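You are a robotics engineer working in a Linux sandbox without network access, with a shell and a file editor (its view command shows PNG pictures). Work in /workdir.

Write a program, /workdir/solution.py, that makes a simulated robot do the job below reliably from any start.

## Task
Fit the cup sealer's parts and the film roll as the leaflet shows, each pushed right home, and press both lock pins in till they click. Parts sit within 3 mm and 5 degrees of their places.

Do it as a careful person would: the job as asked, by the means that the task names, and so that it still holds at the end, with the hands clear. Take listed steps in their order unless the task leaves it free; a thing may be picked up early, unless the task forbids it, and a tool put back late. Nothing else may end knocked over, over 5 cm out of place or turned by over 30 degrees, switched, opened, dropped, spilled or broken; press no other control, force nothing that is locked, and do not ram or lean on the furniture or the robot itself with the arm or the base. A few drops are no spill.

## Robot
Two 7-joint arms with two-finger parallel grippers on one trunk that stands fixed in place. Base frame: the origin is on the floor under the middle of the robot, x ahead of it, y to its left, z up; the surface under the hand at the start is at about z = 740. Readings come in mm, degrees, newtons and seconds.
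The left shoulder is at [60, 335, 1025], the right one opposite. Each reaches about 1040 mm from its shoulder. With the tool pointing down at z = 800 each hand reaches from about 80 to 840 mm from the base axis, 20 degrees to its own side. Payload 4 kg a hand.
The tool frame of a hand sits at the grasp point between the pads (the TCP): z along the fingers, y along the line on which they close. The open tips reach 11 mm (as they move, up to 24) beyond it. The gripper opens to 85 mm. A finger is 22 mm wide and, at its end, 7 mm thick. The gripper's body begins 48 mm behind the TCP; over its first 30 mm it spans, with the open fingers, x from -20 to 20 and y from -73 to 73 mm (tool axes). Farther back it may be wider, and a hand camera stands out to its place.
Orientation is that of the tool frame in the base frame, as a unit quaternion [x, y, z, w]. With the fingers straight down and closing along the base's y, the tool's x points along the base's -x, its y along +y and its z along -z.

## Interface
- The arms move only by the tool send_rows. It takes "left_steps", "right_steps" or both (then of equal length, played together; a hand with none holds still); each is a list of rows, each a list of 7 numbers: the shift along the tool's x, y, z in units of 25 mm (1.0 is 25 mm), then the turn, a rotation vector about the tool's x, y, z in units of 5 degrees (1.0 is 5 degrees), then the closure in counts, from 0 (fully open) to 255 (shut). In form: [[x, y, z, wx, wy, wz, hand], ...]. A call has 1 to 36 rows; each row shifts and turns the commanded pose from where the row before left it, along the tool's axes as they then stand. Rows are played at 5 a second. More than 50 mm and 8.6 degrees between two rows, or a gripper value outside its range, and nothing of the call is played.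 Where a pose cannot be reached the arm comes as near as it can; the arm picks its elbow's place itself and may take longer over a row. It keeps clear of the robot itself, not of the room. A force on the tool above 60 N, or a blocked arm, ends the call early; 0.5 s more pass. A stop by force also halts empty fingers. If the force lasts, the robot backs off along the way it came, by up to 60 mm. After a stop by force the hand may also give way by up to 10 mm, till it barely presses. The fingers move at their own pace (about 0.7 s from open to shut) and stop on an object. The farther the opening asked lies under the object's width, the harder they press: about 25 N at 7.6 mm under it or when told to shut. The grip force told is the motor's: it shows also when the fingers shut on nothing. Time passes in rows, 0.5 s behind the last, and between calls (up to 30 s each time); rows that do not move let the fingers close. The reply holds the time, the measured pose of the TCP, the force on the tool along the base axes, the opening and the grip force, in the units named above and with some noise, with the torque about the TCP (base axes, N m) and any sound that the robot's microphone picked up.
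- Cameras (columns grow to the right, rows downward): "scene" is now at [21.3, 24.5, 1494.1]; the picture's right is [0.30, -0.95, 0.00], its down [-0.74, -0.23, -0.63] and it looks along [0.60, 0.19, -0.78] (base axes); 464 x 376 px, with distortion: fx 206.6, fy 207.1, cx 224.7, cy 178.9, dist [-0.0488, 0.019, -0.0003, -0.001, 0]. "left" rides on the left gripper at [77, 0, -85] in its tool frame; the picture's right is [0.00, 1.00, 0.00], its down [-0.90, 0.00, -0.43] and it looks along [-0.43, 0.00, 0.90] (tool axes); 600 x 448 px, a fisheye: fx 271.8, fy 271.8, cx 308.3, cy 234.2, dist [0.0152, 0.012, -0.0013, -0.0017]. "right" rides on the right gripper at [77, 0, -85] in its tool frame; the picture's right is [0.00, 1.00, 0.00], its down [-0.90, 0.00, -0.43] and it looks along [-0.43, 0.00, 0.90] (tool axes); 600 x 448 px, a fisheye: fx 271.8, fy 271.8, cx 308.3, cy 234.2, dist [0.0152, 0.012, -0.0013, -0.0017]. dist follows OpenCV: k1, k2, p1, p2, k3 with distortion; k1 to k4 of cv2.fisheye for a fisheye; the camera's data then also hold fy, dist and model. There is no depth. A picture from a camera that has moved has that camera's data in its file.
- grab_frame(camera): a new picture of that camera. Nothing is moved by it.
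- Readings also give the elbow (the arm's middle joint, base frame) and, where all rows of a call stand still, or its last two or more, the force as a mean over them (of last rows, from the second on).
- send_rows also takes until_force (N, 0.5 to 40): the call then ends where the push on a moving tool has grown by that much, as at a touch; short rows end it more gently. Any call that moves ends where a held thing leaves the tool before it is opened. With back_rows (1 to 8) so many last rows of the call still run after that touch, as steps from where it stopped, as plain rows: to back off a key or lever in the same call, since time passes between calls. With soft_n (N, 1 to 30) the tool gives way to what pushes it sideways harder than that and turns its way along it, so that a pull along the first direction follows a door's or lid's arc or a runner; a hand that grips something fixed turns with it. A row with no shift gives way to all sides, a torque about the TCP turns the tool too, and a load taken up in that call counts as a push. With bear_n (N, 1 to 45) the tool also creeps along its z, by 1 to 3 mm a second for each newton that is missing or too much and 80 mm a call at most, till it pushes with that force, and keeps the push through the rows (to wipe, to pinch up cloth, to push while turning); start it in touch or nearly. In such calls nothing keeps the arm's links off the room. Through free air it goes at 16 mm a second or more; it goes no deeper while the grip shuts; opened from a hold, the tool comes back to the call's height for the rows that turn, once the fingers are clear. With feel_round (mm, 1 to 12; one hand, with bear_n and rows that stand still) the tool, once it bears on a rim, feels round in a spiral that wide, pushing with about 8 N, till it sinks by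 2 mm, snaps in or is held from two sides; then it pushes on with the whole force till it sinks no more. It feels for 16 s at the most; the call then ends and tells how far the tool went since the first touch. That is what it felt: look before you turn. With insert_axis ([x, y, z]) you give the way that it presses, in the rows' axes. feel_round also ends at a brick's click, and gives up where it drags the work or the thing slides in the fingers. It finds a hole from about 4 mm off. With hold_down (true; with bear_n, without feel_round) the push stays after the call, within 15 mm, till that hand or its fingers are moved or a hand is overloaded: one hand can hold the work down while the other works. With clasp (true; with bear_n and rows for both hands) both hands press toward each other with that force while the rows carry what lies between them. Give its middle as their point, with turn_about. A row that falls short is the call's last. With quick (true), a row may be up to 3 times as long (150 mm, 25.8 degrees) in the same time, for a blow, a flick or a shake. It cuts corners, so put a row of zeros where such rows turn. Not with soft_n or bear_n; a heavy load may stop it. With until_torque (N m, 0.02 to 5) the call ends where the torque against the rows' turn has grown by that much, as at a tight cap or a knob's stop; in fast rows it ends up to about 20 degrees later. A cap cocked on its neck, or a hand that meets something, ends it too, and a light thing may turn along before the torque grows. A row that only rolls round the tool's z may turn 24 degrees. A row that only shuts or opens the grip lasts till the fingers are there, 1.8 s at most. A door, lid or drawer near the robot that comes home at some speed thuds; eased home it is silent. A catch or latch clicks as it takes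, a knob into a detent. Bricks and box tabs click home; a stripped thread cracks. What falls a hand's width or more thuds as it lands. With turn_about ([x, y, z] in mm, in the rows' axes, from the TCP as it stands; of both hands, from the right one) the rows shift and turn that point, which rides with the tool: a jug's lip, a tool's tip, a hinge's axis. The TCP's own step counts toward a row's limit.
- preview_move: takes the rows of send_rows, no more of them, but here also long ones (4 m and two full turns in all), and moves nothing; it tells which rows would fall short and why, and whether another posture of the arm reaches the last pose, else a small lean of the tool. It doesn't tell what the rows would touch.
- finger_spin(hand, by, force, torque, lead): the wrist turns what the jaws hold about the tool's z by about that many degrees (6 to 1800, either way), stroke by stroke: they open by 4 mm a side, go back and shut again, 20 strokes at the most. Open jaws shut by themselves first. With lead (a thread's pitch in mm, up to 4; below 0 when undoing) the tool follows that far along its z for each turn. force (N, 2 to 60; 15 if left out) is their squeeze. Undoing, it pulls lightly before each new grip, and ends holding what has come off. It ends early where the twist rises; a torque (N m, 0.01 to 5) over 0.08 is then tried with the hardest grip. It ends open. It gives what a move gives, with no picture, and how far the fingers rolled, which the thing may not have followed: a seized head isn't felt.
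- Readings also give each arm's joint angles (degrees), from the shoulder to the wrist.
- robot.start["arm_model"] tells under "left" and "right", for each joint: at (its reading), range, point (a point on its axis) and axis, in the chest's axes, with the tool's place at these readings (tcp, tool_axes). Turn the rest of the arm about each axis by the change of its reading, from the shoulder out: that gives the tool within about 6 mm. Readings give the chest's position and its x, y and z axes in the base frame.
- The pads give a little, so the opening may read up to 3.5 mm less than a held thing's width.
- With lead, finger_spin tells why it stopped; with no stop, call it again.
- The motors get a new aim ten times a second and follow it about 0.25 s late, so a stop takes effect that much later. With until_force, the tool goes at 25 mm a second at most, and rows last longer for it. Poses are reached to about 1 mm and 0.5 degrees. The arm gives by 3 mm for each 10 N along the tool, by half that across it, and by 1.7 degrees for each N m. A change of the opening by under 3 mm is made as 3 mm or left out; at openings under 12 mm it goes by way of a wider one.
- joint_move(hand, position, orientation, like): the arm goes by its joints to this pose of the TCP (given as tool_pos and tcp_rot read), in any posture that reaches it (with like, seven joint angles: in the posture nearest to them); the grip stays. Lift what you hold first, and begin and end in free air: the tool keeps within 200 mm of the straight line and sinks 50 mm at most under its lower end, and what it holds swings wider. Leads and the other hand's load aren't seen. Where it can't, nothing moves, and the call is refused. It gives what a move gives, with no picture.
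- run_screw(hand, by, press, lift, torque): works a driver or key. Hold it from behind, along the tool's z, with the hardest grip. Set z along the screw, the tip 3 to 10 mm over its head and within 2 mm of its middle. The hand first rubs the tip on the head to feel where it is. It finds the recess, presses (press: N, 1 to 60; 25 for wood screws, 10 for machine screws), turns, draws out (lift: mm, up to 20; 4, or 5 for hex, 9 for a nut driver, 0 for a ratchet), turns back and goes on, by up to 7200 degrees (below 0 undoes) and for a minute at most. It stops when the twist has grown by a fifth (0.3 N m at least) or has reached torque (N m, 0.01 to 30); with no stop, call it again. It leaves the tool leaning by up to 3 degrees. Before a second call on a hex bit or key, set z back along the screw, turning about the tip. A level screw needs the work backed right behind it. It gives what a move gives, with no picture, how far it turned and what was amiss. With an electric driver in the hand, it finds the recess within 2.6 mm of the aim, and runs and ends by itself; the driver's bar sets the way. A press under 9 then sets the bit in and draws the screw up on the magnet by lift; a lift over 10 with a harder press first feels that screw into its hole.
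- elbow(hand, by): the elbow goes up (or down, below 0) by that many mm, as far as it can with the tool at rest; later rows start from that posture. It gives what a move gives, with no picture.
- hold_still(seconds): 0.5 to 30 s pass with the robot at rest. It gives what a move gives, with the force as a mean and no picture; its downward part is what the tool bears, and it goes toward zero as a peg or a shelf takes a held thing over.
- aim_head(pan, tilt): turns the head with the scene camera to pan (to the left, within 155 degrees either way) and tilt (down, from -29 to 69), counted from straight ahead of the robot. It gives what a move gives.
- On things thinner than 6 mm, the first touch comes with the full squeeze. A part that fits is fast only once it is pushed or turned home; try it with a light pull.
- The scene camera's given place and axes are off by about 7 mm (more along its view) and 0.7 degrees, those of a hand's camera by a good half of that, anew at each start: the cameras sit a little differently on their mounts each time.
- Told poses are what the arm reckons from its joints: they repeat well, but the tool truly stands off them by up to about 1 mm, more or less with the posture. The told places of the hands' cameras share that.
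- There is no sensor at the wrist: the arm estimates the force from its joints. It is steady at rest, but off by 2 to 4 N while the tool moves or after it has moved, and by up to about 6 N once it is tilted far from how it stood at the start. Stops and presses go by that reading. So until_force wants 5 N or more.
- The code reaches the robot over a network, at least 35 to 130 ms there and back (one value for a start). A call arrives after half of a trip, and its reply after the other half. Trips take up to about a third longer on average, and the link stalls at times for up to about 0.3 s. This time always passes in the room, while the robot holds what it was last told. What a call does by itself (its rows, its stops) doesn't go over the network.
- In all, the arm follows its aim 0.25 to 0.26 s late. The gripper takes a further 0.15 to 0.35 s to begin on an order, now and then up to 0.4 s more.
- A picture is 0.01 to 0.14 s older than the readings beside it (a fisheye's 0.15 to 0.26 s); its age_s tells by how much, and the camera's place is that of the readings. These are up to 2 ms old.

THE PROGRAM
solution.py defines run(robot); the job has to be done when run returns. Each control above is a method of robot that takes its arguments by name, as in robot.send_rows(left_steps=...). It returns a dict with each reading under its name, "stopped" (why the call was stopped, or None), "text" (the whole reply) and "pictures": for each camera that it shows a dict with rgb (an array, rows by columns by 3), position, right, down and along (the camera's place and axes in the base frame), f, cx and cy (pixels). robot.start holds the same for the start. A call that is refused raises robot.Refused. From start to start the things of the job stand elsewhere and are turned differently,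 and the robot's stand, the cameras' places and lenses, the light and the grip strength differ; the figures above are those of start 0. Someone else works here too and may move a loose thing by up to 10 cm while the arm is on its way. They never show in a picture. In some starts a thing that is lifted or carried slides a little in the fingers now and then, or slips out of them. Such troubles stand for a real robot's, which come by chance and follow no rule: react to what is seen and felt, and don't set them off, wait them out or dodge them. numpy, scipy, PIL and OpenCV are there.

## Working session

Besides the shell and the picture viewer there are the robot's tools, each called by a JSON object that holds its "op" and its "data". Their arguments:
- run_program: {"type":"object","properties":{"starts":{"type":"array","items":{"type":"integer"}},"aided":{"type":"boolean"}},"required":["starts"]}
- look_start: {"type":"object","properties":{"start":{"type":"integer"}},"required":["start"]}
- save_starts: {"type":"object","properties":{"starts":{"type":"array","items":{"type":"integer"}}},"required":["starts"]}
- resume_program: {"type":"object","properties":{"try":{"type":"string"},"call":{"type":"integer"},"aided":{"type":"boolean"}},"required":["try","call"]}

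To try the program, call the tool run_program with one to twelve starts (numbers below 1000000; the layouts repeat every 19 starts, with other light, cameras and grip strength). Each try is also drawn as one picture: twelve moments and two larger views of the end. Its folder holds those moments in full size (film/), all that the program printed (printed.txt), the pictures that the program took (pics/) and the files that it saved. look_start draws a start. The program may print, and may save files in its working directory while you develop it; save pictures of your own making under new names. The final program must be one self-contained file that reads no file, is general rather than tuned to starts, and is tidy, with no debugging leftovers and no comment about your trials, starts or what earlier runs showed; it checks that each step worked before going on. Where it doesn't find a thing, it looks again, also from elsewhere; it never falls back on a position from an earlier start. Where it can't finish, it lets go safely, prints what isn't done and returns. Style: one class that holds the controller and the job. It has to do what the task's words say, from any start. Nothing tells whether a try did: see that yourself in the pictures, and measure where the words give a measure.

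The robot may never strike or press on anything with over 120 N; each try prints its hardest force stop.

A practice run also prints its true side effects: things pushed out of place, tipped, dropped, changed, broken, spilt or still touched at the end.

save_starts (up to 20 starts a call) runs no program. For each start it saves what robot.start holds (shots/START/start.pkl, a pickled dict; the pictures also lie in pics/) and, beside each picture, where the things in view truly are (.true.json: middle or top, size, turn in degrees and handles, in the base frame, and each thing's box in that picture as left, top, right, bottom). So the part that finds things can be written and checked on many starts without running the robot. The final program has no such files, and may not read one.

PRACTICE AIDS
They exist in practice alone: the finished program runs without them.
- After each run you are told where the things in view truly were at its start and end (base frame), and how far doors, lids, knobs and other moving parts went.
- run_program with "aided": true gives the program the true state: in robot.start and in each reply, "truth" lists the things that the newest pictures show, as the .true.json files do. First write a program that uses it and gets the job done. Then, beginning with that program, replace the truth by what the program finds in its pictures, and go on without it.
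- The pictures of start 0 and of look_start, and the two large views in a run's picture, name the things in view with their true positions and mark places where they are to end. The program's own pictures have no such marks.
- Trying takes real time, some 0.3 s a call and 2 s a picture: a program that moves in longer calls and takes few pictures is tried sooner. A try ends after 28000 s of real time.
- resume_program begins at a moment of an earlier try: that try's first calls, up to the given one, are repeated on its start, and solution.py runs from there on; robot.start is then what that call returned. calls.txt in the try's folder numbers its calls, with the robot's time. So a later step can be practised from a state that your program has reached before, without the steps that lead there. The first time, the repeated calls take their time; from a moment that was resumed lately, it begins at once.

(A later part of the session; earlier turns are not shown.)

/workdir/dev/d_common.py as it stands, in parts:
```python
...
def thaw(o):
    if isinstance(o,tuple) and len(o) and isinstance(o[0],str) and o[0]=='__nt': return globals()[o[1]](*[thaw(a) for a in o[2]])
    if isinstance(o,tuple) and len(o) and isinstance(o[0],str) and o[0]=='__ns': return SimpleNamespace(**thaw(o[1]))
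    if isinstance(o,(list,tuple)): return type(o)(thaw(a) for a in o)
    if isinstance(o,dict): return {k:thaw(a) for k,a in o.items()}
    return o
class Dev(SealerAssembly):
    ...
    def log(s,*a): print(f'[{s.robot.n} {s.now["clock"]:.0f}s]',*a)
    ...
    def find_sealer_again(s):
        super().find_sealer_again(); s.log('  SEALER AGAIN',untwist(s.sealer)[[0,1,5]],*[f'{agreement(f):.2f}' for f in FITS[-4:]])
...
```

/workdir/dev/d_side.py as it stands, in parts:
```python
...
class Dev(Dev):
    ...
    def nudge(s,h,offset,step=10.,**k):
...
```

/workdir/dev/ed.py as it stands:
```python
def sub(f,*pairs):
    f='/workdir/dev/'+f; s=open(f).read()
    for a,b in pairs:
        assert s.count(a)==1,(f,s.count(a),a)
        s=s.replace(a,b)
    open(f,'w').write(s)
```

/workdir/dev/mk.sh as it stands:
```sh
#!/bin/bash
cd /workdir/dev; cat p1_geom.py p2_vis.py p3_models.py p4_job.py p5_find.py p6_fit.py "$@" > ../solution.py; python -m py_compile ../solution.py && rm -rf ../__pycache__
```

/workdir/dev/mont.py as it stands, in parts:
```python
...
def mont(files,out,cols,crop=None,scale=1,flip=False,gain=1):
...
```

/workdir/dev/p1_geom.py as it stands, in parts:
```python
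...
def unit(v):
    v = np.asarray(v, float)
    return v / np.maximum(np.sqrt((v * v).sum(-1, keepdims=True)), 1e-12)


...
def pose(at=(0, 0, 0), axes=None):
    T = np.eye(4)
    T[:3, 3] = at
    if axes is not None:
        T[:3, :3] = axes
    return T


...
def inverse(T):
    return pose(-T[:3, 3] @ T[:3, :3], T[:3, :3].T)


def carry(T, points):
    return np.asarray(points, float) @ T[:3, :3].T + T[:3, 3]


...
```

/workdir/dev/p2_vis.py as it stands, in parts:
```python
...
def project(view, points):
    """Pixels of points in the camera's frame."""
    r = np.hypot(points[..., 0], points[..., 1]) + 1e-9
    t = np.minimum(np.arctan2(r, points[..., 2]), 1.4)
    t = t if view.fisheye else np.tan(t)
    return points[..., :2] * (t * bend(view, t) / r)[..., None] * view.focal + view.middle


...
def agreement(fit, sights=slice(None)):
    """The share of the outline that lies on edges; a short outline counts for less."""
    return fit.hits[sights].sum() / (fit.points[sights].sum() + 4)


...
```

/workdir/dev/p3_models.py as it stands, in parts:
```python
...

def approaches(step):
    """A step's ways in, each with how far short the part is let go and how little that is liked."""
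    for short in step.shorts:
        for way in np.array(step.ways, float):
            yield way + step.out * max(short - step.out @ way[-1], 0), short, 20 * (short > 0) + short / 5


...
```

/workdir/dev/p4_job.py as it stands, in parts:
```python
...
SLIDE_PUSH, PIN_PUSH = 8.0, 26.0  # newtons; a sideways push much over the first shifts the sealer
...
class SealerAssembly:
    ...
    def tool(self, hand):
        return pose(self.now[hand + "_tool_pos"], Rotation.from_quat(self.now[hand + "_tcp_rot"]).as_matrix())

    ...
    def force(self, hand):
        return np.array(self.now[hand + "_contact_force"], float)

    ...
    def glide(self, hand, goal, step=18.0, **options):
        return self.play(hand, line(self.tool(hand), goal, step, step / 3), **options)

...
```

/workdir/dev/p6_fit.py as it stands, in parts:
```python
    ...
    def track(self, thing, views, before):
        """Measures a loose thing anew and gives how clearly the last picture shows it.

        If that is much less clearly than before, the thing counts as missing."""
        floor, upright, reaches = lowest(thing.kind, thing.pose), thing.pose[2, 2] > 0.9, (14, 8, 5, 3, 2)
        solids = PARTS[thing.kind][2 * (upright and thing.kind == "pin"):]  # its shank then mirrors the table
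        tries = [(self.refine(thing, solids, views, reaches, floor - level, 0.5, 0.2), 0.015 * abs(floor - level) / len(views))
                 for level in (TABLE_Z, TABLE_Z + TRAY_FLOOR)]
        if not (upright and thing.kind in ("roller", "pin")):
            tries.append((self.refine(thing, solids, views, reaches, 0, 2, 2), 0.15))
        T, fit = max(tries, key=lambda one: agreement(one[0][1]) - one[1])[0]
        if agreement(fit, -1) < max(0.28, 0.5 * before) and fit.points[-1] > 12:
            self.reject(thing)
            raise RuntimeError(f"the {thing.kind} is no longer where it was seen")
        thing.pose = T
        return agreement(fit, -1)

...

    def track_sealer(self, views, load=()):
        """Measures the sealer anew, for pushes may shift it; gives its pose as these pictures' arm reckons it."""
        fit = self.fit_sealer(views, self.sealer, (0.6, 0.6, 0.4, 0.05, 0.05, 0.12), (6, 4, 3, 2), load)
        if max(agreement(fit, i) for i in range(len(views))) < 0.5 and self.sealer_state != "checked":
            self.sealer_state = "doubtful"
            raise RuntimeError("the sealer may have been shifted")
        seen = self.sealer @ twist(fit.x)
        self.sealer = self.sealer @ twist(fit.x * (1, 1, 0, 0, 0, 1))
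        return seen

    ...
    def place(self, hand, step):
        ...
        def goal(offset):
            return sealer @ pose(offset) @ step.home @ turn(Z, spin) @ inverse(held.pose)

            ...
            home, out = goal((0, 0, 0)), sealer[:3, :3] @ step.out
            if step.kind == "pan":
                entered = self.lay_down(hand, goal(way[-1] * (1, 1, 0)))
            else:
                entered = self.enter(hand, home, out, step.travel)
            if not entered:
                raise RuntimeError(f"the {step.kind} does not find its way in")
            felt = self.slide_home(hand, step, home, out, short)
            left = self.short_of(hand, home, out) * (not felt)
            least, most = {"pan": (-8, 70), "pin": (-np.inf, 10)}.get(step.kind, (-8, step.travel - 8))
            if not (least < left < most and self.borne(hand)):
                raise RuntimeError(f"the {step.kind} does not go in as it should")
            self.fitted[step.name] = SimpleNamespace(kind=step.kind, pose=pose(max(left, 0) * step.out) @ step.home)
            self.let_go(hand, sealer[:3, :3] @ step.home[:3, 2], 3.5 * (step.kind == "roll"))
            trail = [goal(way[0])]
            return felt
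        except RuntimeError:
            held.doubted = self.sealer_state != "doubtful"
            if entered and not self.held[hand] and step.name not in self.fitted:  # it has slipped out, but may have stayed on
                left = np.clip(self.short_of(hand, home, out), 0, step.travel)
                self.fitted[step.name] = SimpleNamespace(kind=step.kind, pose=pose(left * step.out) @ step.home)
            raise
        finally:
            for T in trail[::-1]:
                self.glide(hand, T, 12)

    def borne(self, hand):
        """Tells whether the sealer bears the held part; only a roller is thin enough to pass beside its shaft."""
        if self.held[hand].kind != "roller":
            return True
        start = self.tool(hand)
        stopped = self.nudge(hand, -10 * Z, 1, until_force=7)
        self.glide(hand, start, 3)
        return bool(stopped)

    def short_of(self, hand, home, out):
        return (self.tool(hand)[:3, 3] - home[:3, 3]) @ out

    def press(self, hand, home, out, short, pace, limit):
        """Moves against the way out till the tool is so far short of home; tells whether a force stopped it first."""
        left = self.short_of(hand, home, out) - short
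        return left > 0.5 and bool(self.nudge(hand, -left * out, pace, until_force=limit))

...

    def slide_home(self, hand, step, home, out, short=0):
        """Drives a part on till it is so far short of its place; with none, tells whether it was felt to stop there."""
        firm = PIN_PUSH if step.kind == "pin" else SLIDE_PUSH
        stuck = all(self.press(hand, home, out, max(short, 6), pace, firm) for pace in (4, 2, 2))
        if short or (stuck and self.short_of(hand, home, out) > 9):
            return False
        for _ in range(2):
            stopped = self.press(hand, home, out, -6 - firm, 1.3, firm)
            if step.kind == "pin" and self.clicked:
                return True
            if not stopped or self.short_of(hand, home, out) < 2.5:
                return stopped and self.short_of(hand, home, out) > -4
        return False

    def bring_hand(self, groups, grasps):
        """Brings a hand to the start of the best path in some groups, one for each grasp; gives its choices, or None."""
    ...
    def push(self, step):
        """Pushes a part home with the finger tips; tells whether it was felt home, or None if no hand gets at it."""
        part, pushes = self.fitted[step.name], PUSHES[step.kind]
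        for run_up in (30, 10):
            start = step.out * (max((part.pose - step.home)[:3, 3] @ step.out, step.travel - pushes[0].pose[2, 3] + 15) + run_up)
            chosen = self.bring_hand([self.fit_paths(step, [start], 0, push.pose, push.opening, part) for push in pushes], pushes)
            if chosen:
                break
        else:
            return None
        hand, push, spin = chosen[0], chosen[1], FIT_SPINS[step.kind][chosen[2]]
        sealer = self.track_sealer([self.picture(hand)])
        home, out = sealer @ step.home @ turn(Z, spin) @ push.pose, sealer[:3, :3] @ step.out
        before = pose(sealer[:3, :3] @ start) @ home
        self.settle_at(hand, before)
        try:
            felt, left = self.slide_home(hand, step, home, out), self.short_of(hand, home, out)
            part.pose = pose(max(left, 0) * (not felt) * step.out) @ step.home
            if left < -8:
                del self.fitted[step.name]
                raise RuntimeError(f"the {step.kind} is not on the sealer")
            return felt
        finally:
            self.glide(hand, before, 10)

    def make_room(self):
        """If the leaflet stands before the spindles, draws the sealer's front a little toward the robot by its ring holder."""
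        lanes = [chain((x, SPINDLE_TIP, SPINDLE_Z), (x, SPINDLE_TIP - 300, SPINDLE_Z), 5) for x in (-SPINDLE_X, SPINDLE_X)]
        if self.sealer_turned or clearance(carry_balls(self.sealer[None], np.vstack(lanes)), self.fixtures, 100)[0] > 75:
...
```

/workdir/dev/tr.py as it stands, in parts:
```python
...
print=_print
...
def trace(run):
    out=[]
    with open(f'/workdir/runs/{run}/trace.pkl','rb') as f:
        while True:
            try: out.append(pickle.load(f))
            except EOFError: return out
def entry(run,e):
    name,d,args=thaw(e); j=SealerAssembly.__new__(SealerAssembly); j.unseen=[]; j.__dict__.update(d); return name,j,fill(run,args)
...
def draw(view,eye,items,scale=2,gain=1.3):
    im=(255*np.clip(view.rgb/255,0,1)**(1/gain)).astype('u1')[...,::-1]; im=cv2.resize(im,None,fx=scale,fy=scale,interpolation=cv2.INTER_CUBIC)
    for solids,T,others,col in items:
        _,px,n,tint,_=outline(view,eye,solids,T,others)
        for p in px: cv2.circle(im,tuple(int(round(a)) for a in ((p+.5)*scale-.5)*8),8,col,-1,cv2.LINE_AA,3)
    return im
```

```bash
cd /workdir/runs; for d in 01[1-8]_start*; do n=$(grep -c "slipped" $d/log.txt 2>/dev/null); if [ "$n" != "0" ] && [ -n "$n" ]; then echo "$d: $(grep slipped $d/log.txt | cut -c1-70 | tr '\n' ';') $(tail -1 $d/log.txt | cut -c1-50)"; fi; done; ls -d 01[1-8]_start* | wc -l; grep -h "grip " 01[67]_start*/log.txt | awk '{print $NF}' | sort -n | awk '{a[NR]=$1} END{print a[1],a[int(NR/2)],a[NR]}'
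```

```text
011_start12: drip pan: the pan slipped out of the left hand; Not done: left lock pin, right lock pin
012_start20: left guide roller: the roller slipped out of the right hand; Not done: right guide roller, inner reel disc, fil
012_start21: left guide roller: the roller slipped out of the right hand; Not done: right guide roller, inner reel disc, fil
012_start25: film roll: the roll slipped out of the left hand; Not done: film roll, outer reel disc, take-up spoo
016_start39: right lock pin: the pin slipped out of the right hand; Not done: right lock pin
016_start45: right guide roller: the roller slipped out of the left hand; All parts are fitted.
017_start70: left guide roller: the roller slipped out of the right hand;outer reel disc: the outer disc slipped out of the right hand; Not done: outer reel disc, take-up spool, left loc
018_start103: drip pan: the pan slipped out of the right hand; Not done: drip pan, cup ring, left guide roller, r
59
17.4 33.1 45.1
```

```bash
cd /workdir/runs; for s in 100 102 103; do echo == $s; grep -v -E "send|held|sealer|mounts|SAVED|enter|slid |  track|grip|route|REFUSED" 018_start$s/log.txt | cut -c1-170 | sed -n 3,24p; done
```

```text
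== 100
[47 112s] PLAN drip pan left cost 75 tilt 25 w 40 cam up n=2 3.6s
[76 177s]   DROPPED drip pan False
drip pan: dropped on purpose
[94 204s] found pan [ 345 -193  746] 0.84 missing [] 136s leaflet [array([589.25, 444.73,  -0.05])]
[94 204s] PLAN drip pan left cost 72 tilt 25 w 40 cam up n=2 2.5s
[142 302s]   ACROSS dist 262 along y 0.91 18s
[166 338s] DONE drip pan
[166 338s] PLAN cup ring left cost 52 tilt 0 w 6.4 cam dn n=12 3.1s
[193 371s]   DROPPED cup ring False
cup ring: dropped on purpose
[211 397s] found ring [ 409 -309  746] 0.68 missing [] 6s leaflet [array([589.25, 444.73,  -0.05])]
[211 397s] PLAN cup ring right cost 62 tilt 0 w 6.4 cam dn n=12 1.6s
[262 467s] DONE cup ring
[262 467s] PLAN left guide roller right cost 50 tilt 20 w 17.7 cam dn n=10 2.9s
[287 498s]   DROPPED left guide roller True
left guide roller: dropped on purpose
[302 518s] found roller [931 170 752] LYING 0.58 missing [] 80s leaflet [array([589.25, 444.73,  -0.05])]
[302 518s] PLAN left guide roller right cost 67 tilt 20 w 17.7 cam dn n=5 1.5s
[344 601s]   ACROSS dist 260 along y 0.96 10s
[366 636s]   PUSH left guide roller
[377 650s]   pushed True
[377 650s] DONE left guide roller
== 102
[47 112s] PLAN drip pan left cost 85 tilt 18 w 40 cam up n=22 17.7s
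[76 177s]   DROPPED drip pan False
drip pan: dropped on purpose
[96 208s] found pan [ 348 -192  743] 0.80 missing [] 19s leaflet [array([613.97, 449.32,  -0.35])]
[96 208s] PLAN drip pan left cost 88 tilt 25 w 40 cam up n=4 0.5s
[141 290s]   ACROSS dist 261 along y 0.93 15s
[165 330s]   PUSH drip pan
[176 345s]   pushed True
[176 345s] DONE drip pan
[176 345s] PLAN cup ring right cost 57 tilt 0 w 6.4 cam dn n=12 1.9s
[207 388s]   DROPPED cup ring False
cup ring: dropped on purpose
[226 418s] found ring [ 410 -316  746] 0.71 missing [] 4s leaflet [array([613.97, 449.32,  -0.35])]
[226 418s] PLAN cup ring right cost 63 tilt 0 w 6.4 cam dn n=12 2.2s
[264 479s]   ACROSS dist 341 along y 0.66 26s
[291 516s] DONE cup ring
[291 516s] PLAN left guide roller right cost 64 tilt 30 w 17.7 cam dn n=10 2.3s
[318 546s]   DROPPED left guide roller False
left guide roller: dropped on purpose
[334 570s] found roller [ 516 -170  745] 0.73 missing [] 5s leaflet [array([613.97, 449.32,  -0.35])]
[334 570s] PLAN left guide roller right cost 72 tilt 40 w 17.7 cam dn n=10 3.6s
[382 647s]   PUSH left guide roller
== 103
[58 145s] PLAN drip pan right cost 133 tilt 18 w 40 cam up n=2 2.2s
[88 214s]   DROPPED drip pan False
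drip pan: dropped on purpose
[104 236s] found pan [ 358 -246  744] 0.70 missing [] 20s leaflet [array([606.62, 379.12,   0.26])]
drip pan: no hand finds a way to pick it and fit it
[118 275s] found pan [ 359 -246  745] 0.79 missing [] 23s leaflet [array([606.62, 379.12,   0.26])]
drip pan: no hand finds a way to pick it and fit it
[132 315s] found pan [ 340 -228  744] 0.76 missing [] 23s leaflet [array([606.62, 379.12,   0.26])]
[132 315s] PLAN drip pan left cost 83 tilt 18 w 40 cam up n=6 1.4s
drip pan: the fingers did not close on the pan as they should
[178 403s] found pan [ 338 -228  746] 0.73 missing [] 16s leaflet [array([606.62, 379.12,   0.26])]
[178 403s] PLAN drip pan left cost 91 tilt 18 w 40 cam up n=8 3.8s
drip pan: the fingers did not close on the pan as they should
[222 479s] found pan [ 339 -228  747] 0.81 missing [] 21s leaflet [array([606.62, 379.12,   0.26])]
[222 479s] PLAN drip pan left cost 91 tilt 18 w 40 cam up n=8 3.7s
drip pan: the fingers did not close on the pan as they should
[264 562s] found pan [ 341 -264  747] 0.77 missing [] 19s leaflet [array([606.62, 379.12,   0.26])]
drip pan: no hand finds a way to pick it and fit it
[278 598s] found pan [ 323 -248  745] 0.73 missing [] 25s leaflet [array([606.62, 379.12,   0.26])]
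[278 598s] PLAN drip pan left cost 121 tilt 18 w 40 cam up n=14 6.5s
drip pan: the fingers did not close on the pan as they should
[323 692s] found pan [ 321 -247  745] 0.68 missing [] 31s leaflet [array([606.62, 379.12,   0.26])]
```

```bash
cd /workdir/runs; for d in 016_start* 017_start* 018_start{59,62,67,71,72,77}; do echo "$d: $(grep -v '^\[' $d/log.txt | cut -c1-75 | sed -e 's/ is no longer where it was seen/ MOVED/' -e 's/left guide roller/LR/;s/right guide roller/RR/' | uniq | head -7 | tr '\n' ';' | cut -c1-330)"; done; grep -h "PLAN" 01[67]_start*/log.txt | sed -e 's/.*PLAN //' | awk '{for(i=1;i<=NF;i++) if($i=="cost"){c=$(i+1); k=$1" "$2} ; for(i=1;i<=NF;i++) if($i ~ /^n=/) n=substr($i,3); if(c>100||n<4) print k,c,n}' | sort | tr '\n' ';'
```

```text
016_start38: drip pan: the sealer may have been shifted;   REFUSED joint_move it found no way there; nothing moved;All parts are fitted.;
016_start39: inner reel disc: the inner disc does not go in as it should;film roll: the left hand finds no way to the place of the film roll;film roll: the right hand finds no way to the place of the film roll;right lock pin: the right hand met something on its way;right lock pin: the left hand met something on its way;right lock pin: the pi
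016_start41: film roll: the left hand finds no way to the place of the film roll;All parts are fitted.;
016_start43: Not done: drip pan, cup ring, LR, RR, inner ;
016_start45: RR: the roller slipped out of the left hand;All parts are fitted.;
016_start46:    REFUSED joint_move it found no way there; nothing moved;All parts are fitted.;
016_start47:    REFUSED joint_move it found no way there; nothing moved;drip pan: the sealer may have been shifted;   REFUSED joint_move it found no way there; nothing moved;film roll: the right hand finds no way to the place of the film roll;left lock pin: the pin does not go in as it should;left lock pin: the pin MOVED;right lock pin: the 
016_start49: inner reel disc: the fingers did not close on the inner disc as they should;inner reel disc: the inner disc stands otherwise than planned for;   REFUSED joint_move it found no way there; nothing moved;All parts are fitted.;
016_start50: cup ring: the ring MOVED;All parts are fitted.;
016_start53: Not done: drip pan, cup ring, LR, RR, inner ;
016_start55:    REFUSED joint_move it found no way there; nothing moved;Not done: drip pan, cup ring, LR, RR, inner ;
016_start56: cup ring: the ring MOVED;   REFUSED joint_move it found no way there; nothing moved;All parts are fitted.;
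017_start58:    REFUSED joint_move it found no way there; nothing moved;All parts are fitted.;
017_start59: 
017_start61:    REFUSED joint_move it found no way there; nothing moved;All parts are fitted.;
017_start62: RR: the roller does not go in as it should;RR: the roller stands otherwise than planned for;
017_start63:    REFUSED joint_move it found no way there; nothing moved;left lock pin: the pin does not find its way in;left lock pin: the pin MOVED;All parts are fitted.;
017_start66: All parts are fitted.;
017_start67: inner reel disc: the inner disc MOVED;inner reel disc: the inner disc does not go in as it should;
017_start70: LR: the roller slipped out of the right hand;outer reel disc: the outer disc MOVED;outer reel disc: the outer disc slipped out of the right hand;   REFUSED joint_move it found no way there; nothing moved;outer reel disc: no hand finds a way to pick it and fit it;Not done: outer reel disc, take-up spool, left lock pin, right lock
017_start71: film roll: the right hand finds no way to the place of the film roll;
017_start72: inner reel disc: the inner disc MOVED;inner reel disc: the inner disc does not go in as it should;
017_start73: 
017_start74:    REFUSED joint_move it found no way there; nothing moved;film roll: it is not right home;outer reel disc: the outer disc MOVED;outer reel disc: the sealer may have been shifted;All parts are fitted.;
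018_start59: LR: the roller does not go in as it should;inner reel disc: the inner disc MOVED;inner reel disc: the inner disc does not go in as it should;inner reel disc: the sealer may have been shifted;   REFUSED joint_move it found no way there; nothing moved;inner reel disc: the inner disc does not go in as it should;film roll: the seale
018_start62: cup ring: the ring does not go in as it should;film roll: the left hand finds no way to the place of the film roll;film roll: it is not right home;All parts are fitted.;
018_start67: inner reel disc: the sealer may have been shifted;All parts are fitted.;
018_start71: film roll: it is not right home;outer reel disc: the sealer may have been shifted;   REFUSED joint_move it found no way there; nothing moved;left lock pin: the pin MOVED;All parts are fitted.;
018_start72: All parts are fitted.;
018_start77: inner reel disc: the sealer may have been shifted;All parts are fitted.;
cup ring 45 12;cup ring 48 10;cup ring 49 12;cup ring 53 10;cup ring 54 10;cup ring 54 12;cup ring 55 10;cup ring 55 10;cup ring 55 12;cup ring 55 12;cup ring 56 12;cup ring 56 12;cup ring 58 12;cup ring 58 12;cup ring 61 10;cup ring 61 10;cup ring 62 12;cup ring 64 12;cup ring 65 12;cup ring 66 11;cup ring 71 12;drip pan 128 2;drip pan 137 24;drip pan 137 24;drip pan 78 10;drip pan 78 2;drip pan 80 3;drip pan 82 10;drip pan 82 2;drip pan 82 3;drip pan 84 2;drip pan 84 2;drip pan 85 2;drip pan 87 2;drip pan 88 2;drip pan 89 1;film roll 101 8;film roll 103 8;film roll 105 8;film roll 108 8;film roll 109 6;film roll 109 8;film roll 110 6;film roll 112 8;film roll 112 8;film roll 112 8;film roll 113 8;film roll 115 8;film roll 117 8;film roll 118 8;film roll 118 8;film roll 119 6;film roll 120 6;film roll 120 8;film roll 123 4;left guide 45 16;left guide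 48 10;left guide 49 10;left guide 50 10;left guide 50 10;left guide 53 10;left guide 55 10;left guide 55 10;left guide 55 12;left guide 56 10;left guide 56 12;left guide 63 10;left guide 69 10;left guide 69 18;left guide 70 10;left guide 70 18;left guide 72 10;left guide 73 10;left guide 78 3;left guide 79 10;left guide 85 10;left lock 38 18;left lock 40 36;left lock 44 36;left lock 45 34;left lock 47 34;left lock 50 16;left lock 50 22;left lock 50 26;left lock 51 22;left lock 52 27;left lock 52 38;left lock 53 24;left lock 57 36;left lock 57 38;left lock 60 36;left lock 62 34;left lock 63 18;left lock 69 13;outer reel 48 12;outer reel 49 10;outer reel 54 12;outer reel 60 10;outer reel 63 12;right guide 55 3;right guide 59 3;right guide 60 10;right guide 69 3;right guide 87 2;right lock 105 4;right lock 111 6;right lock 117 12;right lock 118 4;right lock 123 4;right lock 128 12;right lock 135 4;right lock 24 18;right lock 24 18;right lock 26 20;right lock 29 14;right lock 30 18;right lock 33 18;right lock 34 16;right lock 35 12;right lock 54 13;right lock 54 14;right lock 56 14;right lock 56 14;take-up spool 27 10;take-up spool 31 16;take-up spool 33 16;take-up spool 35 10;take-up spool 35 14;take-up spool 35 14;take-up spool 35 16;take-up spool 37 14;take-up spool 39 12;take-up spool 39 14;take-up spool 40 12;take-up spool 43 14;take-up spool 45 13;take-up spool 48 12;
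```

```bash
cd /workdir/dev; cat fake.py; cat ed.py mont.py
```

```text
# kinematic stand-in for the robot: tests the planning only
import json,pickle,sys,time
exec(''.join(open(f'/workdir/dev/{f}.py').read() for f in ('p1_geom','p2_vis','p3_models','p4_job','p5_find','p6_fit','d_common')))
from off import truth,leaflet
print=_print
np.set_printoptions(precision=1,suppress=True,linewidth=170)
class Fake:
    class Refused(Exception): pass
    def __init__(s,n):
        s.start=dict(pickle.load(open(f'/workdir/shots/{n}/start.pkl','rb'))); s.st=dict(s.start); chest=pose(s.st['chest position'],np.transpose(s.st['chest axes']))
        s.arms={h:arm_from(s.st['arm_model'][h],chest) for h in HANDS}; s.job=None; s.worst=99
    def setq(s,h,q):
        T=joint_frames(s.arms[h],q)[2][0]; s.st[h+'_joint angles']=q.tolist(); s.st[h+'_tool_pos']=T[:3,3].tolist(); s.st[h+'_tcp_rot']=Rotation.from_matrix(T[:3,:3]).as_quat().tolist()
    def joint_move(s,hand,position,orientation,like):
        s.st['stopped']=None; s.st['clock']+=0.6+np.abs(np.array(like)-s.st[hand+'_joint angles']).max()/17; s.setq(hand,np.array(like)); return dict(s.st)
    def hold_still(s,seconds): s.st['stopped']=None; s.st['clock']+=seconds+.5; return dict(s.st)
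    def aim_head(s,**k): return dict(s.st)
    def send_rows(s,**k):
        s.st['stopped']='touch' if k.get('until_force') in(8,26) and np.linalg.norm((k.get('left_steps') or k['right_steps'])[0][:3])*25<1.31 else None
        if s.st['stopped']:
            for h in HANDS:
                if h+'_steps' in k: k[h+'_steps']=k[h+'_steps'][:4]
        for h in HANDS:
            if h+'_steps' in k:
                q=np.array([s.st[h+'_joint angles']]); T=joint_frames(s.arms[h],q)[2][0]
                for r in k[h+'_steps']:
                    assert np.linalg.norm(r[:3])<=2 and np.linalg.norm(r[3:6])<=(1.72 if np.abs(r[:5]).max()>1e-6 else 4.8),r
                    T=T@twist(np.array(r[:6])*(25,25,25,5,5,5)); q,m=follow(s.arms[h],q,T[None],3); s.st['clock']+=.2
                    if m[0]>2 or slack(s.arms[h],q)[0]<-5: print('   !! row',m,slack(s.arms[h],q))
                s.setq(h,q[0]); s.st['clock']+=.6; o=85.4*(1-r[6]/255)
                s.st[h+'_opening']=s.width if r[6]==255 and s.width else o
        return dict(s.st)
    width=0
if __name__=='__main__':
  def fit_load(*a): return np.zeros(7)
  class F(Dev):
    def picture(s,c): s.call('hold_still',seconds=.5); s.pics+=1; s.eyes.append(carry(s.tool(c),CAMERA_MOUNT[:3,3])); return 1
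    pics=0
    def save(s,n): pass
    def find_sealer(s,v): s.sealer=[T for k,T in tr if k=='sealer'][0]
    def find(s,*a): return [SimpleNamespace(pose=leaflet(n))]
    def find_parts(s,v,*a): s.loose=[SimpleNamespace(kind=k,pose=T) for k,T in tr if k!='sealer']; print(' surveyed',len(v),s.pics,s.now['clock'])
    def fit_mounts(s,v,T): return T,s.mounts,1
    def track(s,t,v,b): return 1
    def track_held(s,h,v):
        if os.environ.get('SIDE'):
            t=time.time(); c=s.now['clock']; s.eyes=[]; r=SealerAssembly.look_across(s,h); T=s.tool(h); held=s.held[h]
            if r: w=s.eyes[-1]-carry(T@held.pose,MID[held.kind]); s.res.append(f"{held.kind[:5]}:{np.linalg.norm(w):.0f}/{abs(unit(w)@T[:3,1])*10:.0f}")
            else: s.res.append(held.kind[:5].upper()+':--')
        return np.zeros(7)
    res=[]; eyes=[]
    def borne(s,h): return True
    def find_sealer_again(s): s.sealer_state="checked"; [s.park(h) for h in HANDS]; print("  turned",untwist(s.sealer)[[0,1,5]])
    def track_sealer(s,v,l=()): return s.sealer
    def call(s,c,**k): return SealerAssembly.call(s,c,**k)
    def set_grip(s,h,o): SealerAssembly.set_grip(s,h,o)
    def enter(s,*a): return SealerAssembly.enter(s,*a)
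    def slide_home(s,*a): return SealerAssembly.slide_home(s,*a)
    def pick(s,p):
        s.robot.r.width=p.grasp.width; e=untwist(inverse(joint_frames(s.arms[p.hand],p.posture)[2][0])@shift(z=100)@p.thing.pose@turn(Z,p.spin)@p.grasp.pose)
        if np.abs(e).max()>1: print("ERR",e,p.posture)
        super().pick(p)
    def push(s,step):
        s.robot.r.width=0; r=SealerAssembly.push(s,step)
        if not r: print('    PUSH',step.name,r)
        return r
    def seat(s,step,felt): return super().seat(step,felt and len(sys.argv)>0 and not os.environ.get('PUSH'))
    def log(s,*a):
        if a[0]!='DONE': Dev.log(s,*a)
  for n in map(int,sys.argv[1:]):
    print('layout',n); tr=truth(n); d=F(Fake(n))
    try: d.run()
    except RuntimeError as e: print('CRASH',e)
    print('clock',d.now['clock'],'calls',d.robot.n,'pics',d.pics,*d.res); F.res=[]
def sub(f,*pairs):
    f='/workdir/dev/'+f; s=open(f).read()
    for a,b in pairs:
        assert s.count(a)==1,(f,s.count(a),a)
        s=s.replace(a,b)
    open(f,'w').write(s)
import cv2, numpy as np, os
def mont(files,out,cols,crop=None,scale=1,flip=False,gain=1):
    if os.path.exists(out): os.remove(out)
    ims=[]
    for f in files:
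        im=cv2.imread(f) if isinstance(f,str) else f
        if crop: im=im[crop[1]:crop[3],crop[0]:crop[2]]
        if gain!=1: im=(255*(im/255)**(1/gain)).astype('u1')
        size=ims[0].shape[1::-1] if ims else (int(im.shape[1]*scale),int(im.shape[0]*scale))
        im=cv2.resize(im,size,interpolation=cv2.INTER_CUBIC if scale>1 else cv2.INTER_AREA)
        if flip: im=im[::-1,::-1].copy()
        if isinstance(f,str): cv2.putText(im,os.path.basename(f)[:-4],(3,14),0,0.45,(0,255,255),1)
        ims.append(im)
    ims+=[ims[0]*0]*(-len(ims)%cols)
    cv2.imwrite(out,np.vstack([np.hstack(ims[i:i+cols]) for i in range(0,len(ims),cols)]))
```

```bash
cd /workdir/dev; cat > /tmp/fs.py <<'E'
exec(open('/workdir/dev/tr.py').read())
import re
rows={}
for run in sorted(os.listdir('/workdir/runs')):
    if not run.startswith(('016','017','018')) or not os.path.exists(f'/workdir/runs/{run}/trace.pkl'): continue
    L=open(f'/workdir/runs/{run}/log.txt').read().split('\n')
    try: T=trace(run)
    except Exception as e: continue
    pre={}
    for name,d,a in T:
        if name=='track_sealer': pre[d['robot']]=d
    for i,l in enumerate(L):
        m=re.match(r'\[(\d+) .*enter rim ([\d.]+)',l)
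        if not m or float(m[2])<50: continue
        n=int(m[1]); k=max(a for a in pre if a<=n); d=pre[k]
        def F(l):
            m=re.search(r'send (.) .*F \[(.*?)\]',l); return (m[1],np.array(m[2].split(),float)) if m else None
        a,b=F(L[i+1]),F(L[i+2]) if i+2<len(L) else None
        if not a or not b or "'until_f': 8" not in L[i+2]: continue
        h='left' if a[0]=='l' else 'right'; f0=np.array(d['now'][h+'_contact_force'])@d['sealer'][:3,:3]
        kind=thaw(d['held'])[h].kind
        rows.setdefault(kind,[]).append(np.r_[a[1]-f0,b[1]-f0])
for k,r in rows.items():
    r=np.array(r); print(k,len(r)); print(' p5',np.percentile(r,5,0),'\n p50',np.median(r,0),'\n p95',np.percentile(r,95,0),'\n min',r.min(0),'max',r.max(0))
E
OMP_NUM_THREADS=1 python /tmp/fs.py
```

```text
roller 59
 p5 [-1.9 -2.  -1.5 -3.1 -3.4 -4.9] 
 p50 [-0.1 -0.4  0.1  0.1 -1.1  0.8] 
 p95 [2.  1.3 1.5 3.4 1.4 5.7] 
 min [-2.8 -2.9 -1.8 -3.9 -4.6 -5.5] max [2.8 1.9 2.2 4.8 2.6 5.9]
inner disc 28
 p5 [-1.4 -3.3 -1.3 -1.8 -2.7 -6.7] 
 p50 [ 0.1 -0.7  0.7 -0.1 -0.6  1. ] 
 p95 [1.3 0.8 2.1 1.5 1.7 4.6] 
 min [-1.9 -4.2 -2.5 -2.1 -2.9 -7.6] max [1.4 1.9 3.  1.7 1.8 5.8]
roll 25
 p5 [-1.  -2.5 -1.7 -1.4 -2.3 -1.8] 
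 p50 [ 0.4 -0.2 -0.2  0.2 -0.4 -0.1] 
 p95 [1.9 0.8 1.5 1.9 0.8 2.7] 
 min [-2.4 -2.9 -2.3 -1.9 -4.5 -2.1] max [2.2 1.3 1.9 1.9 1.3 4.4]
outer disc 25
 p5 [-1.9 -2.  -2.  -2.8 -2.7 -4.5] 
 p50 [-0.2 -0.6  0.  -0.4 -1.3 -1. ] 
 p95 [1.1 1.2 1.3 1.9 0.6 2. ] 
 min [-2.5 -2.2 -3.  -4.  -3.  -6.4] max [1.9 1.7 2.5 2.8 0.9 4. ]
spool 20
 p5 [-1.  -1.6 -2.3 -2.9 -2.6 -4.1] 
 p50 [ 0.  -0.3  0.3 -0.6 -1.2  0.5] 
 p95 [1.2 1.2 2.6 2.2 0.6 3.6] 
 min [-1.2 -2.1 -2.9 -4.6 -2.9 -5.8] max [1.4 1.4 3.  3.8 1.4 7.8]
```

```bash
cd /workdir/dev
cat > /tmp/e1.py <<'E'
from ed import sub
sub('p6_fit.py',
('''        firm = PIN_PUSH if step.kind == "pin" else SLIDE_PUSH
        stuck = all(self.press(hand, home, out, max(short, 6), pace, firm) for pace in (4, 2, 2))
        if short or (stuck and self.short_of(hand, home, out) > 9):
            return False
''','''        firm = PIN_PUSH if step.kind == "pin" else SLIDE_PUSH
        first, last, unloaded, stuck = self.short_of(hand, home, out), max(short, 6), self.force(hand), False
        for mark in np.linspace(first, last, int(max(first - last, 0) / 35) + 2)[1:]:
            for pace in (4, 2, 2):
                stuck = self.press(hand, home, out, mark, pace, firm)
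                self.ease(hand, unloaded)
                if not stuck:
                    break
            if stuck:
                break
        if short or (stuck and self.short_of(hand, home, out) > 9):
            return False
'''),
('''    def slide_home(self''','''    def ease(self, hand, unloaded):
        """Gives way to a load on the tool, above all to one that would lift the light sealer."""
        for _ in range(2):
            load = self.force(hand) - unloaded
            excess = load - np.clip(load, (-3, -3, -1.5), (3, 3, 4))
            if np.linalg.norm(excess) > 0.7:
                self.nudge(hand, 0.2 * excess + 0.2 * unit(excess))

    def slide_home(self'''),
('''            left = self.short_of(hand, home, out) * (not felt)
            least, most = {"pan": (-8, 70), "pin": (-np.inf, 10)}.get(step.kind, (-8, step.travel - 8))
            if not (least < left < most and self.borne(hand)):
                raise RuntimeError(f"the {step.kind} does not go in as it should")
''','''            left = self.short_of(hand, home, out) * (not felt)
            least, most = SAFELY_ON.get(step.kind, (-np.inf, step.travel - 25))
            if not (least < left < most and self.borne(hand)) and self.draw_back(hand, trail[-1]):
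                raise RuntimeError(f"the {step.kind} does not go in as it should")
'''),
('''            trail = [goal(way[0])]
            return felt
''','''            trail = [goal(way[0])]
            if left < -6 and step.kind != "pin":
                self.doubt_sealer()
            return felt
'''),
('''        stopped = self.nudge(hand, -10 * Z, 1, until_force=7)
        self.glide(hand, start, 3)
        return bool(stopped)
''','''        stopped = self.nudge(hand, -10 * Z, 1, until_force=7) or (start - self.tool(hand))[2, 3] < 5
        self.glide(hand, start, 3)
        return bool(stopped)

    def draw_back(self, hand, goal):
        """Takes the held part out again, unless it sticks so that the sealer would come along."""
        return not all(self.glide(hand, goal, 3, until_force=7) for _ in range(3))
'''),
('''        if max(agreement(fit, i) for i in range(len(views))) < 0.5 and self.sealer_state != "checked":
            self.sealer_state = "doubtful"
            raise RuntimeError("the sealer may have been shifted")
''','''        least = 0.25 * (fit.points.max() > 100) if self.sealer_state == "checked" else 0.5
        if max(agreement(fit, i) for i in range(len(views))) < least:
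            self.doubt_sealer()
'''),
('''    def track_sealer(self''','''    def doubt_sealer(self):
        self.sealer_state = "doubtful"
        raise RuntimeError("the sealer may have been shifted")

    def track_sealer(self'''),
('''            part.pose = pose(max(left, 0) * (not felt) * step.out) @ step.home
            if left < -8:
                del self.fitted[step.name]
                raise RuntimeError(f"the {step.kind} is not on the sealer")
            return felt
        finally:
            self.glide(hand, before, 10)
''','''            part.pose = pose(max(left, 0) * (not felt) * step.out) @ step.home
        finally:
            self.glide(hand, before, 10)
        if left > -8:
            return felt
        self.find_sealer_again()  # either it has given way, or nothing was there to be pushed
        if np.linalg.norm(((self.sealer - sealer) @ step.home)[:3, 3]) < 4:
            del self.fitted[step.name]
            raise RuntimeError(f"the {step.kind} is not on the sealer")
        return True
'''),
)
sub('p3_models.py',
('''def approaches(step):''','''# Between these distances from its place a part is safely on, and may be let go; on a shaft that is once it is well on.
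SAFELY_ON = {"pan": (-8, 70), "ring": (-8, 2), "roll": (-np.inf, 45), "pin": (-np.inf, 10)}


def approaches(step):'''))
E
PYTHONPATH=. python /tmp/e1.py; sed -n '/^STEPS/,/^def approaches/p' p3_models.py | tail -8; cat off.py | head -40
```

```text
     for name, x in (("left lock pin", -SPINDLE_X), ("right lock pin", SPINDLE_X))]


# Between these distances from its place a part is safely on, and may be let go; on a shaft that is once it is well on.
SAFELY_ON = {"pan": (-8, 70), "ring": (-8, 2), "roll": (-np.inf, 45), "pin": (-np.inf, 10)}


def approaches(step):
import json,pickle,sys,time
exec(''.join(open(f'/workdir/dev/{f}.py').read() for f in ('p1_geom','p2_vis','p3_models','p4_job','p5_find','p6_fit')))
np.set_printoptions(precision=1,suppress=True,linewidth=170)
KIND={'cup sealer':'sealer','drip pan':'pan','cup ring':'ring','guide roller':'roller','inner reel disc':'inner disc','sealing film roll':'roll','outer reel disc':'outer disc','take-up spool':'spool','lock pin':'pin'}
def truth(s):
    seen={}
    for c in ['scene','left','right']:
        for t in json.load(open(f'/workdir/shots/{s}/pics/000_{c}.true.json'))['things']: seen[(t['name'],tuple(t['centre']))]=t
    out=[]
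    for t in seen.values():
        if t['name'] not in KIND: continue
        c=t['centre']; T=pose((c[0],c[1],t['foot_top_z'][0]))@turn(Z,t['yaw'])
        if t['tilt']>45: T=pose(c)@turn(Z,t['yaw']-90)@turn(Y,90)@shift(0,0,-22.5)
        out.append((KIND[t['name']],T))
    return out
LEAF={0:(658,495,0),1:(664,388,0),2:(786,480,0),3:(709,446,0),4:(700,453,0),5:(657,445,0),6:(814,495,1),7:(682,444,-1),8:(676,360,1),10:(690,444,-5),11:(752,463,-5),17:(726,392,3)}
def leaflet(s):
    r=min([T for k,T in truth(s) if k=='roller'],key=lambda T:T[1,3]); x,y,a=LEAF.get(s,(r[0,3]+150,r[1,3]+675,0))
    return pose((x,y,740))@turn(Z,a)@shift(-67)@turn(Y,27)
def world(s):
    st=pickle.load(open(f'/workdir/shots/{s}/start.pkl','rb')); j=SealerAssembly(SimpleNamespace(start=dict(st))); tr=truth(s)
    j.sealer=[T for k,T in tr if k=='sealer'][0]; j.loose=[SimpleNamespace(kind=k,pose=T) for k,T in tr if k!='sealer']
    j.fixtures=[(LEAFLET,leaflet(s))]
    return j
if __name__=='__main__':
  for s in map(int,sys.argv[1:]):
    j=world(s); print('layout',s,j.sealer[:2,3],np.degrees(np.arctan2(j.sealer[1,0],j.sealer[0,0])).round())
    for h,sd in zip(HANDS,(1,-1)):
        q,c=j.postures_for(h,np.array([aimed((330,sd*560,1215),-Z,heading(a)) for a in range(0,360,45)])[:,None]); j.parked[h]=j.now[h+'_joint angles']=q[c.argmin()]
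    for step in STEPS:
        t0=time.time(); ths=[t for t in j.loose if t.kind==step.kind]; o=j.plans(step)
        if not o: print('  ',step.name,'NONE'); th=(ths or [None])[0]
        else:
            p=o[0]; th=p.thing; g=p.grasp.pose
            print(f'   {step.name:20s} {p.hand:5s} cost {p.cost:3.0f} tilt {angle(g[:3,2],-Z):2.0f} w {p.grasp.width:2.0f} cam {"up" if g[2,0]>0.01 else "dn"} n={sum(a.hand=="left" for a in o)},{sum(a.hand=="right" for a in o)} {time.time()-t0:.1f}s')
        j.loose=[t for t in j.loose if t is not th]; j.fitted[step.name]=SimpleNamespace(kind=step.kind,pose=step.home)
```

```bash
cd /workdir/runs; for d in 01[1-8]_start*; do grep -B1 -A3 "is no longer" $d/log.txt 2>/dev/null | grep -E "track|found" | head -2 | sed -e 's/ missing.*//' -e 's/\] 0\.[0-9].*/]/' | cut -c1-110 | tr '\n' ' ' | sed "s/^/$d /" | sed -e 's/\[[0-9]* [0-9]*s\]//g' -e 's/  */ /g' -e 's/$/\n/'; done
```

```text
011_start5 track ring [0. 0. 0.] at [ 411.3 -312.7 746.1] found ring [ 371 -249 744] 
011_start7 track roller [0. 0. 0.] at [ 510.4 -233.2 740. ] found 
012_start25 track roll [0. 0. 0.] at [ 630.2 -220.5 793.4] found 
012_start32 track roll [0. 0. 0.] at [439.7 223.6 788.4] 
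016_start39 track pin [0. 0. 0.] at [232.3 254.3 748.5] found pin [300 286 751] LYING 0.50 
016_start47 track pin [0. 0. 0.] at [276. 405.5 742.7] found pin [293 423 743] 
016_start50 track ring [0. 0. 0.] at [ 393.1 -324.7 746.2] found ring [ 382 -268 746] 
016_start56 track ring [0. 0. 0.] at [ 417.5 -323.2 745.9] found ring [ 488 -258 744] 
017_start63 track pin [0. 0. 0.] at [485.3 352.2 746.2] found pin [562 418 752] LYING 0.60 
017_start67 track inner disc [0. 0. 0.] at [492.6 435.6 746.3] found inner disc [426 431 746] 
017_start70 track outer disc [0. 0. 0.] at [350.5 448.6 746.3] found outer disc [412 375 747] 
017_start72 track inner disc [0. 0. 0.] at [551. 380.9 745.9] found inner disc [489 384 746] 
017_start74 track outer disc [0. 0. 0.] at [363.6 391.9 746.2] found outer disc [350 321 745] 
018_start100 track roller [0. 0. 0.] at [720.2 149.2 743. ] found roller [935 84 752] LYING 0.59 
018_start59 track inner disc [0. 0. 0.] at [600.5 480.4 746.1] found inner disc [586 454 746] 
018_start71 track pin [0. 0. 0.] at [280.9 228.2 739.9] found pin [405 262 751] LYING 0.64 
```

```bash
cd /workdir/runs; grep -E "found" 018_start71/log.txt | cut -c1-420; grep -n -A16 "PLAN left lock" 018_start71/log.txt | cut -c1-150 | head -34; python - <<'E'
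import json
for s in (14,):
    seen={}
    for c in ['scene','left','right']:
        for t in json.load(open(f'/workdir/shots/{s}/pics/000_{c}.true.json'))['things']: seen[(t['name'],tuple(t['centre']))]=t
    for t in seen.values():
        if 'pin' in t['name'] or 'tray' in t['name']: print(t['name'],t['centre'],t['size'],t['tilt'],t['yaw'])
E
```

```text
[52 126s] found spool [ 644 -238  741] 0.71 | outer disc [341 515 746] 0.69 | pan [ 349 -144  745] 0.91 | inner disc [501 480 746] 0.71 | pin [281 226 742] 0.66 | pin [246 399 743] 0.55 | roll [416 360 745] 0.65 | ring [ 350 -277  745] 0.73 | roller [ 516 -121  745] 0.85 | roller [ 517 -186  745] 0.85 missing [] 297s leaflet [array([599.07, 493.58,  -0.71])]
   REFUSED joint_move it found no way there; nothing moved
   REFUSED joint_move it found no way there; nothing moved
[793 1294s] found pin [405 262 751] LYING 0.64 missing [] 15s leaflet [array([599.07, 493.58,  -0.71])]
221:[684 1132s] PLAN left lock pin right cost 47 tilt 30 w 16 cam dn n=22 4.1s
222-[689 1140s]   track pin [-0.4  2.3 -1.7] at [281.1 228.3 740. ] 0.70 0.83 0.58 [20] err [-0.1  0.7 -0.5] -0
223-[695 1147s]   track pin [-0.2 -0.1 -0. ] at [280.9 228.2 740. ] 0.58 0.92 0.58 [20 29] err [ 0.1  0.8 -0.5] -0
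224-[701 1152s]   track pin [-0.   0.  -0.1] at [280.9 228.2 739.9] 0.58 0.90 0.54 [20 29 29] err [ 0.1  0.8 -0.4] -0
225-[706 1157s]   grip right 16.0 24.1
226-[718 1172s]   ACROSS dist 260 along y 0.98 10s
227-[718 1172s]   held 0.19 0.33 true-est [-0.7  1.2  1. ] 2
228-[718 1172s]   FAKE SLIDE [2.7 2.5 4.4]
229-[728 1188s]   ACROSS dist 260 along y 0.98 10s
230-[728 1188s]   held 0.24 [0.2 4.5 7.3 0. ]0.51 true-est [ 1.   1.1 -2.3] -2
231-[738 1202s]   ACROSS dist 260 along y 0.99 10s
232-[738 1202s]   held [0.  0.3 3.4 0. ]0.55 [0.1 0.2 3.5 0. ]0.48 true-est [-1.1  0.1 -1.2] -0
233-[742 1206s]   held 0.32 true-est [-0.8  0.7 -1.4] 6
234-[742 1206s]   sealer [0.8 1.  0.3 0.1] 0.79/370
235-[753 1222s]   ACROSS dist 260 along y 0.98 10s
236-[753 1222s]   held [-0.  -0.  -8.5  0. ]0.54 [ -0.1   0.1 -10.1   0. ]0.52 true-est [ 2.7  0.9 -2.8] -4
237-[755 1224s]   PUT BACK
--
242:[765 1244s] PLAN left lock pin right cost 44 tilt 30 w 16 cam dn n=20 4.2s
243-[769 1251s]   track pin [0. 0. 0.] at [280.9 228.2 739.9] 0.35 0.00 0.00 [19] err [104.1  28.8 -14.4] 90
244-left lock pin: the pin is no longer where it was seen
245-[793 1294s] found pin [405 262 751] LYING 0.64 missing [] 15s leaflet [array([599.07, 493.58,  -0.71])]
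246:[793 1294s] PLAN left lock pin left cost 64 tilt 15 w 16 cam dn n=12 3.8s
247-[798 1310s]   track pin [-0.7  1.6 -3. ] at [245.2 400.4 740. ] 0.30 0.82 0.35 [19] err [-0.2 -0.4 -0.5] -0
248-[804 1316s]   track pin [ 0.1 -0.  -0. ] at [245.3 400.4 739.9] 0.35 0.91 0.65 [19 25] err [-0.3 -0.4 -0.4] -0
249-[810 1322s]   track pin [-0.1 -0.1 -0.1] at [245.2 400.3 739.9] 0.65 0.95 0.50 [19 25 30] err [-0.2 -0.3 -0.4] -0
250-[815 1327s]   grip left 16.0 24.0
251-[821 1332s]   held 0.62 true-est [ 0.7  0.3 -0.8] 1
252-[835 1363s]   ACROSS dist 260 along y 0.98 18s
253-[835 1363s]   held 0.28 0.34 true-est [ 0.3  0.1 -0.6] 1
254-[835 1363s]   sealer [ 0.1 -0.1 -0.   0. ] 0.81/334
255-[841 1368s]   held 0.50 true-est [-0.2  0.3 -1.2] 1
256-[841 1368s]   sealer [-0.  -0.2 -0.1  0. ] 0.81/709
257-[847 1373s]   held 0.67 true-est [-0.2  0.1 -1. ] 1
lock pin [245.0, 400.0, 762.0] [16.0, 16.0, 45.0] 0 -30.0
lock pin [281.0, 229.0, 762.0] [16.0, 16.0, 45.0] 0 -81.0
left sealer tray [416.0, 425.0, 751.0] [250.0, 310.0, 22.0] 0 -90.0
```

```bash
cd /workdir/dev; cat > /tmp/pv.py <<'E'
exec(open('/workdir/dev/tr.py').read())
ims=[]
for run in ('018_start71','018_start72','018_start77','018_start62'):
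    k=0
    for e in trace(run):
        if e[0]!='across': continue
        held=[h for h in thaw(e[1]['held']).values() if h][0]
        if held.kind!='pin': continue
        k+=1
        if k not in (1,3,4): continue
        _,j,(h,own,side)=entry(run,e)
        if not side: continue
        L=j.load(h,[side])
        for v,eye in zip((own,side),L.eyes):
            im=draw(v,eye,[(L.solids,L.pose,L.others,(0,255,0))],4,1.5); raw=draw(v,eye,[],4,1.5)
            c=(project(v,carry(inverse(eye)@L.pose,(0,0,22)))*4).astype(int); r=200 if v is own else 110
            for a in (raw,im):
                a=cv2.copyMakeBorder(a,r,r,r,r,0); ims.append(cv2.resize(a[c[1]:c[1]+2*r,c[0]:c[0]+2*r],(200,200),interpolation=cv2.INTER_AREA))
mont(ims,'/tmp/a.png',8)
E
OMP_NUM_THREADS=1 python /tmp/pv.py
```

```text
(no output)
```

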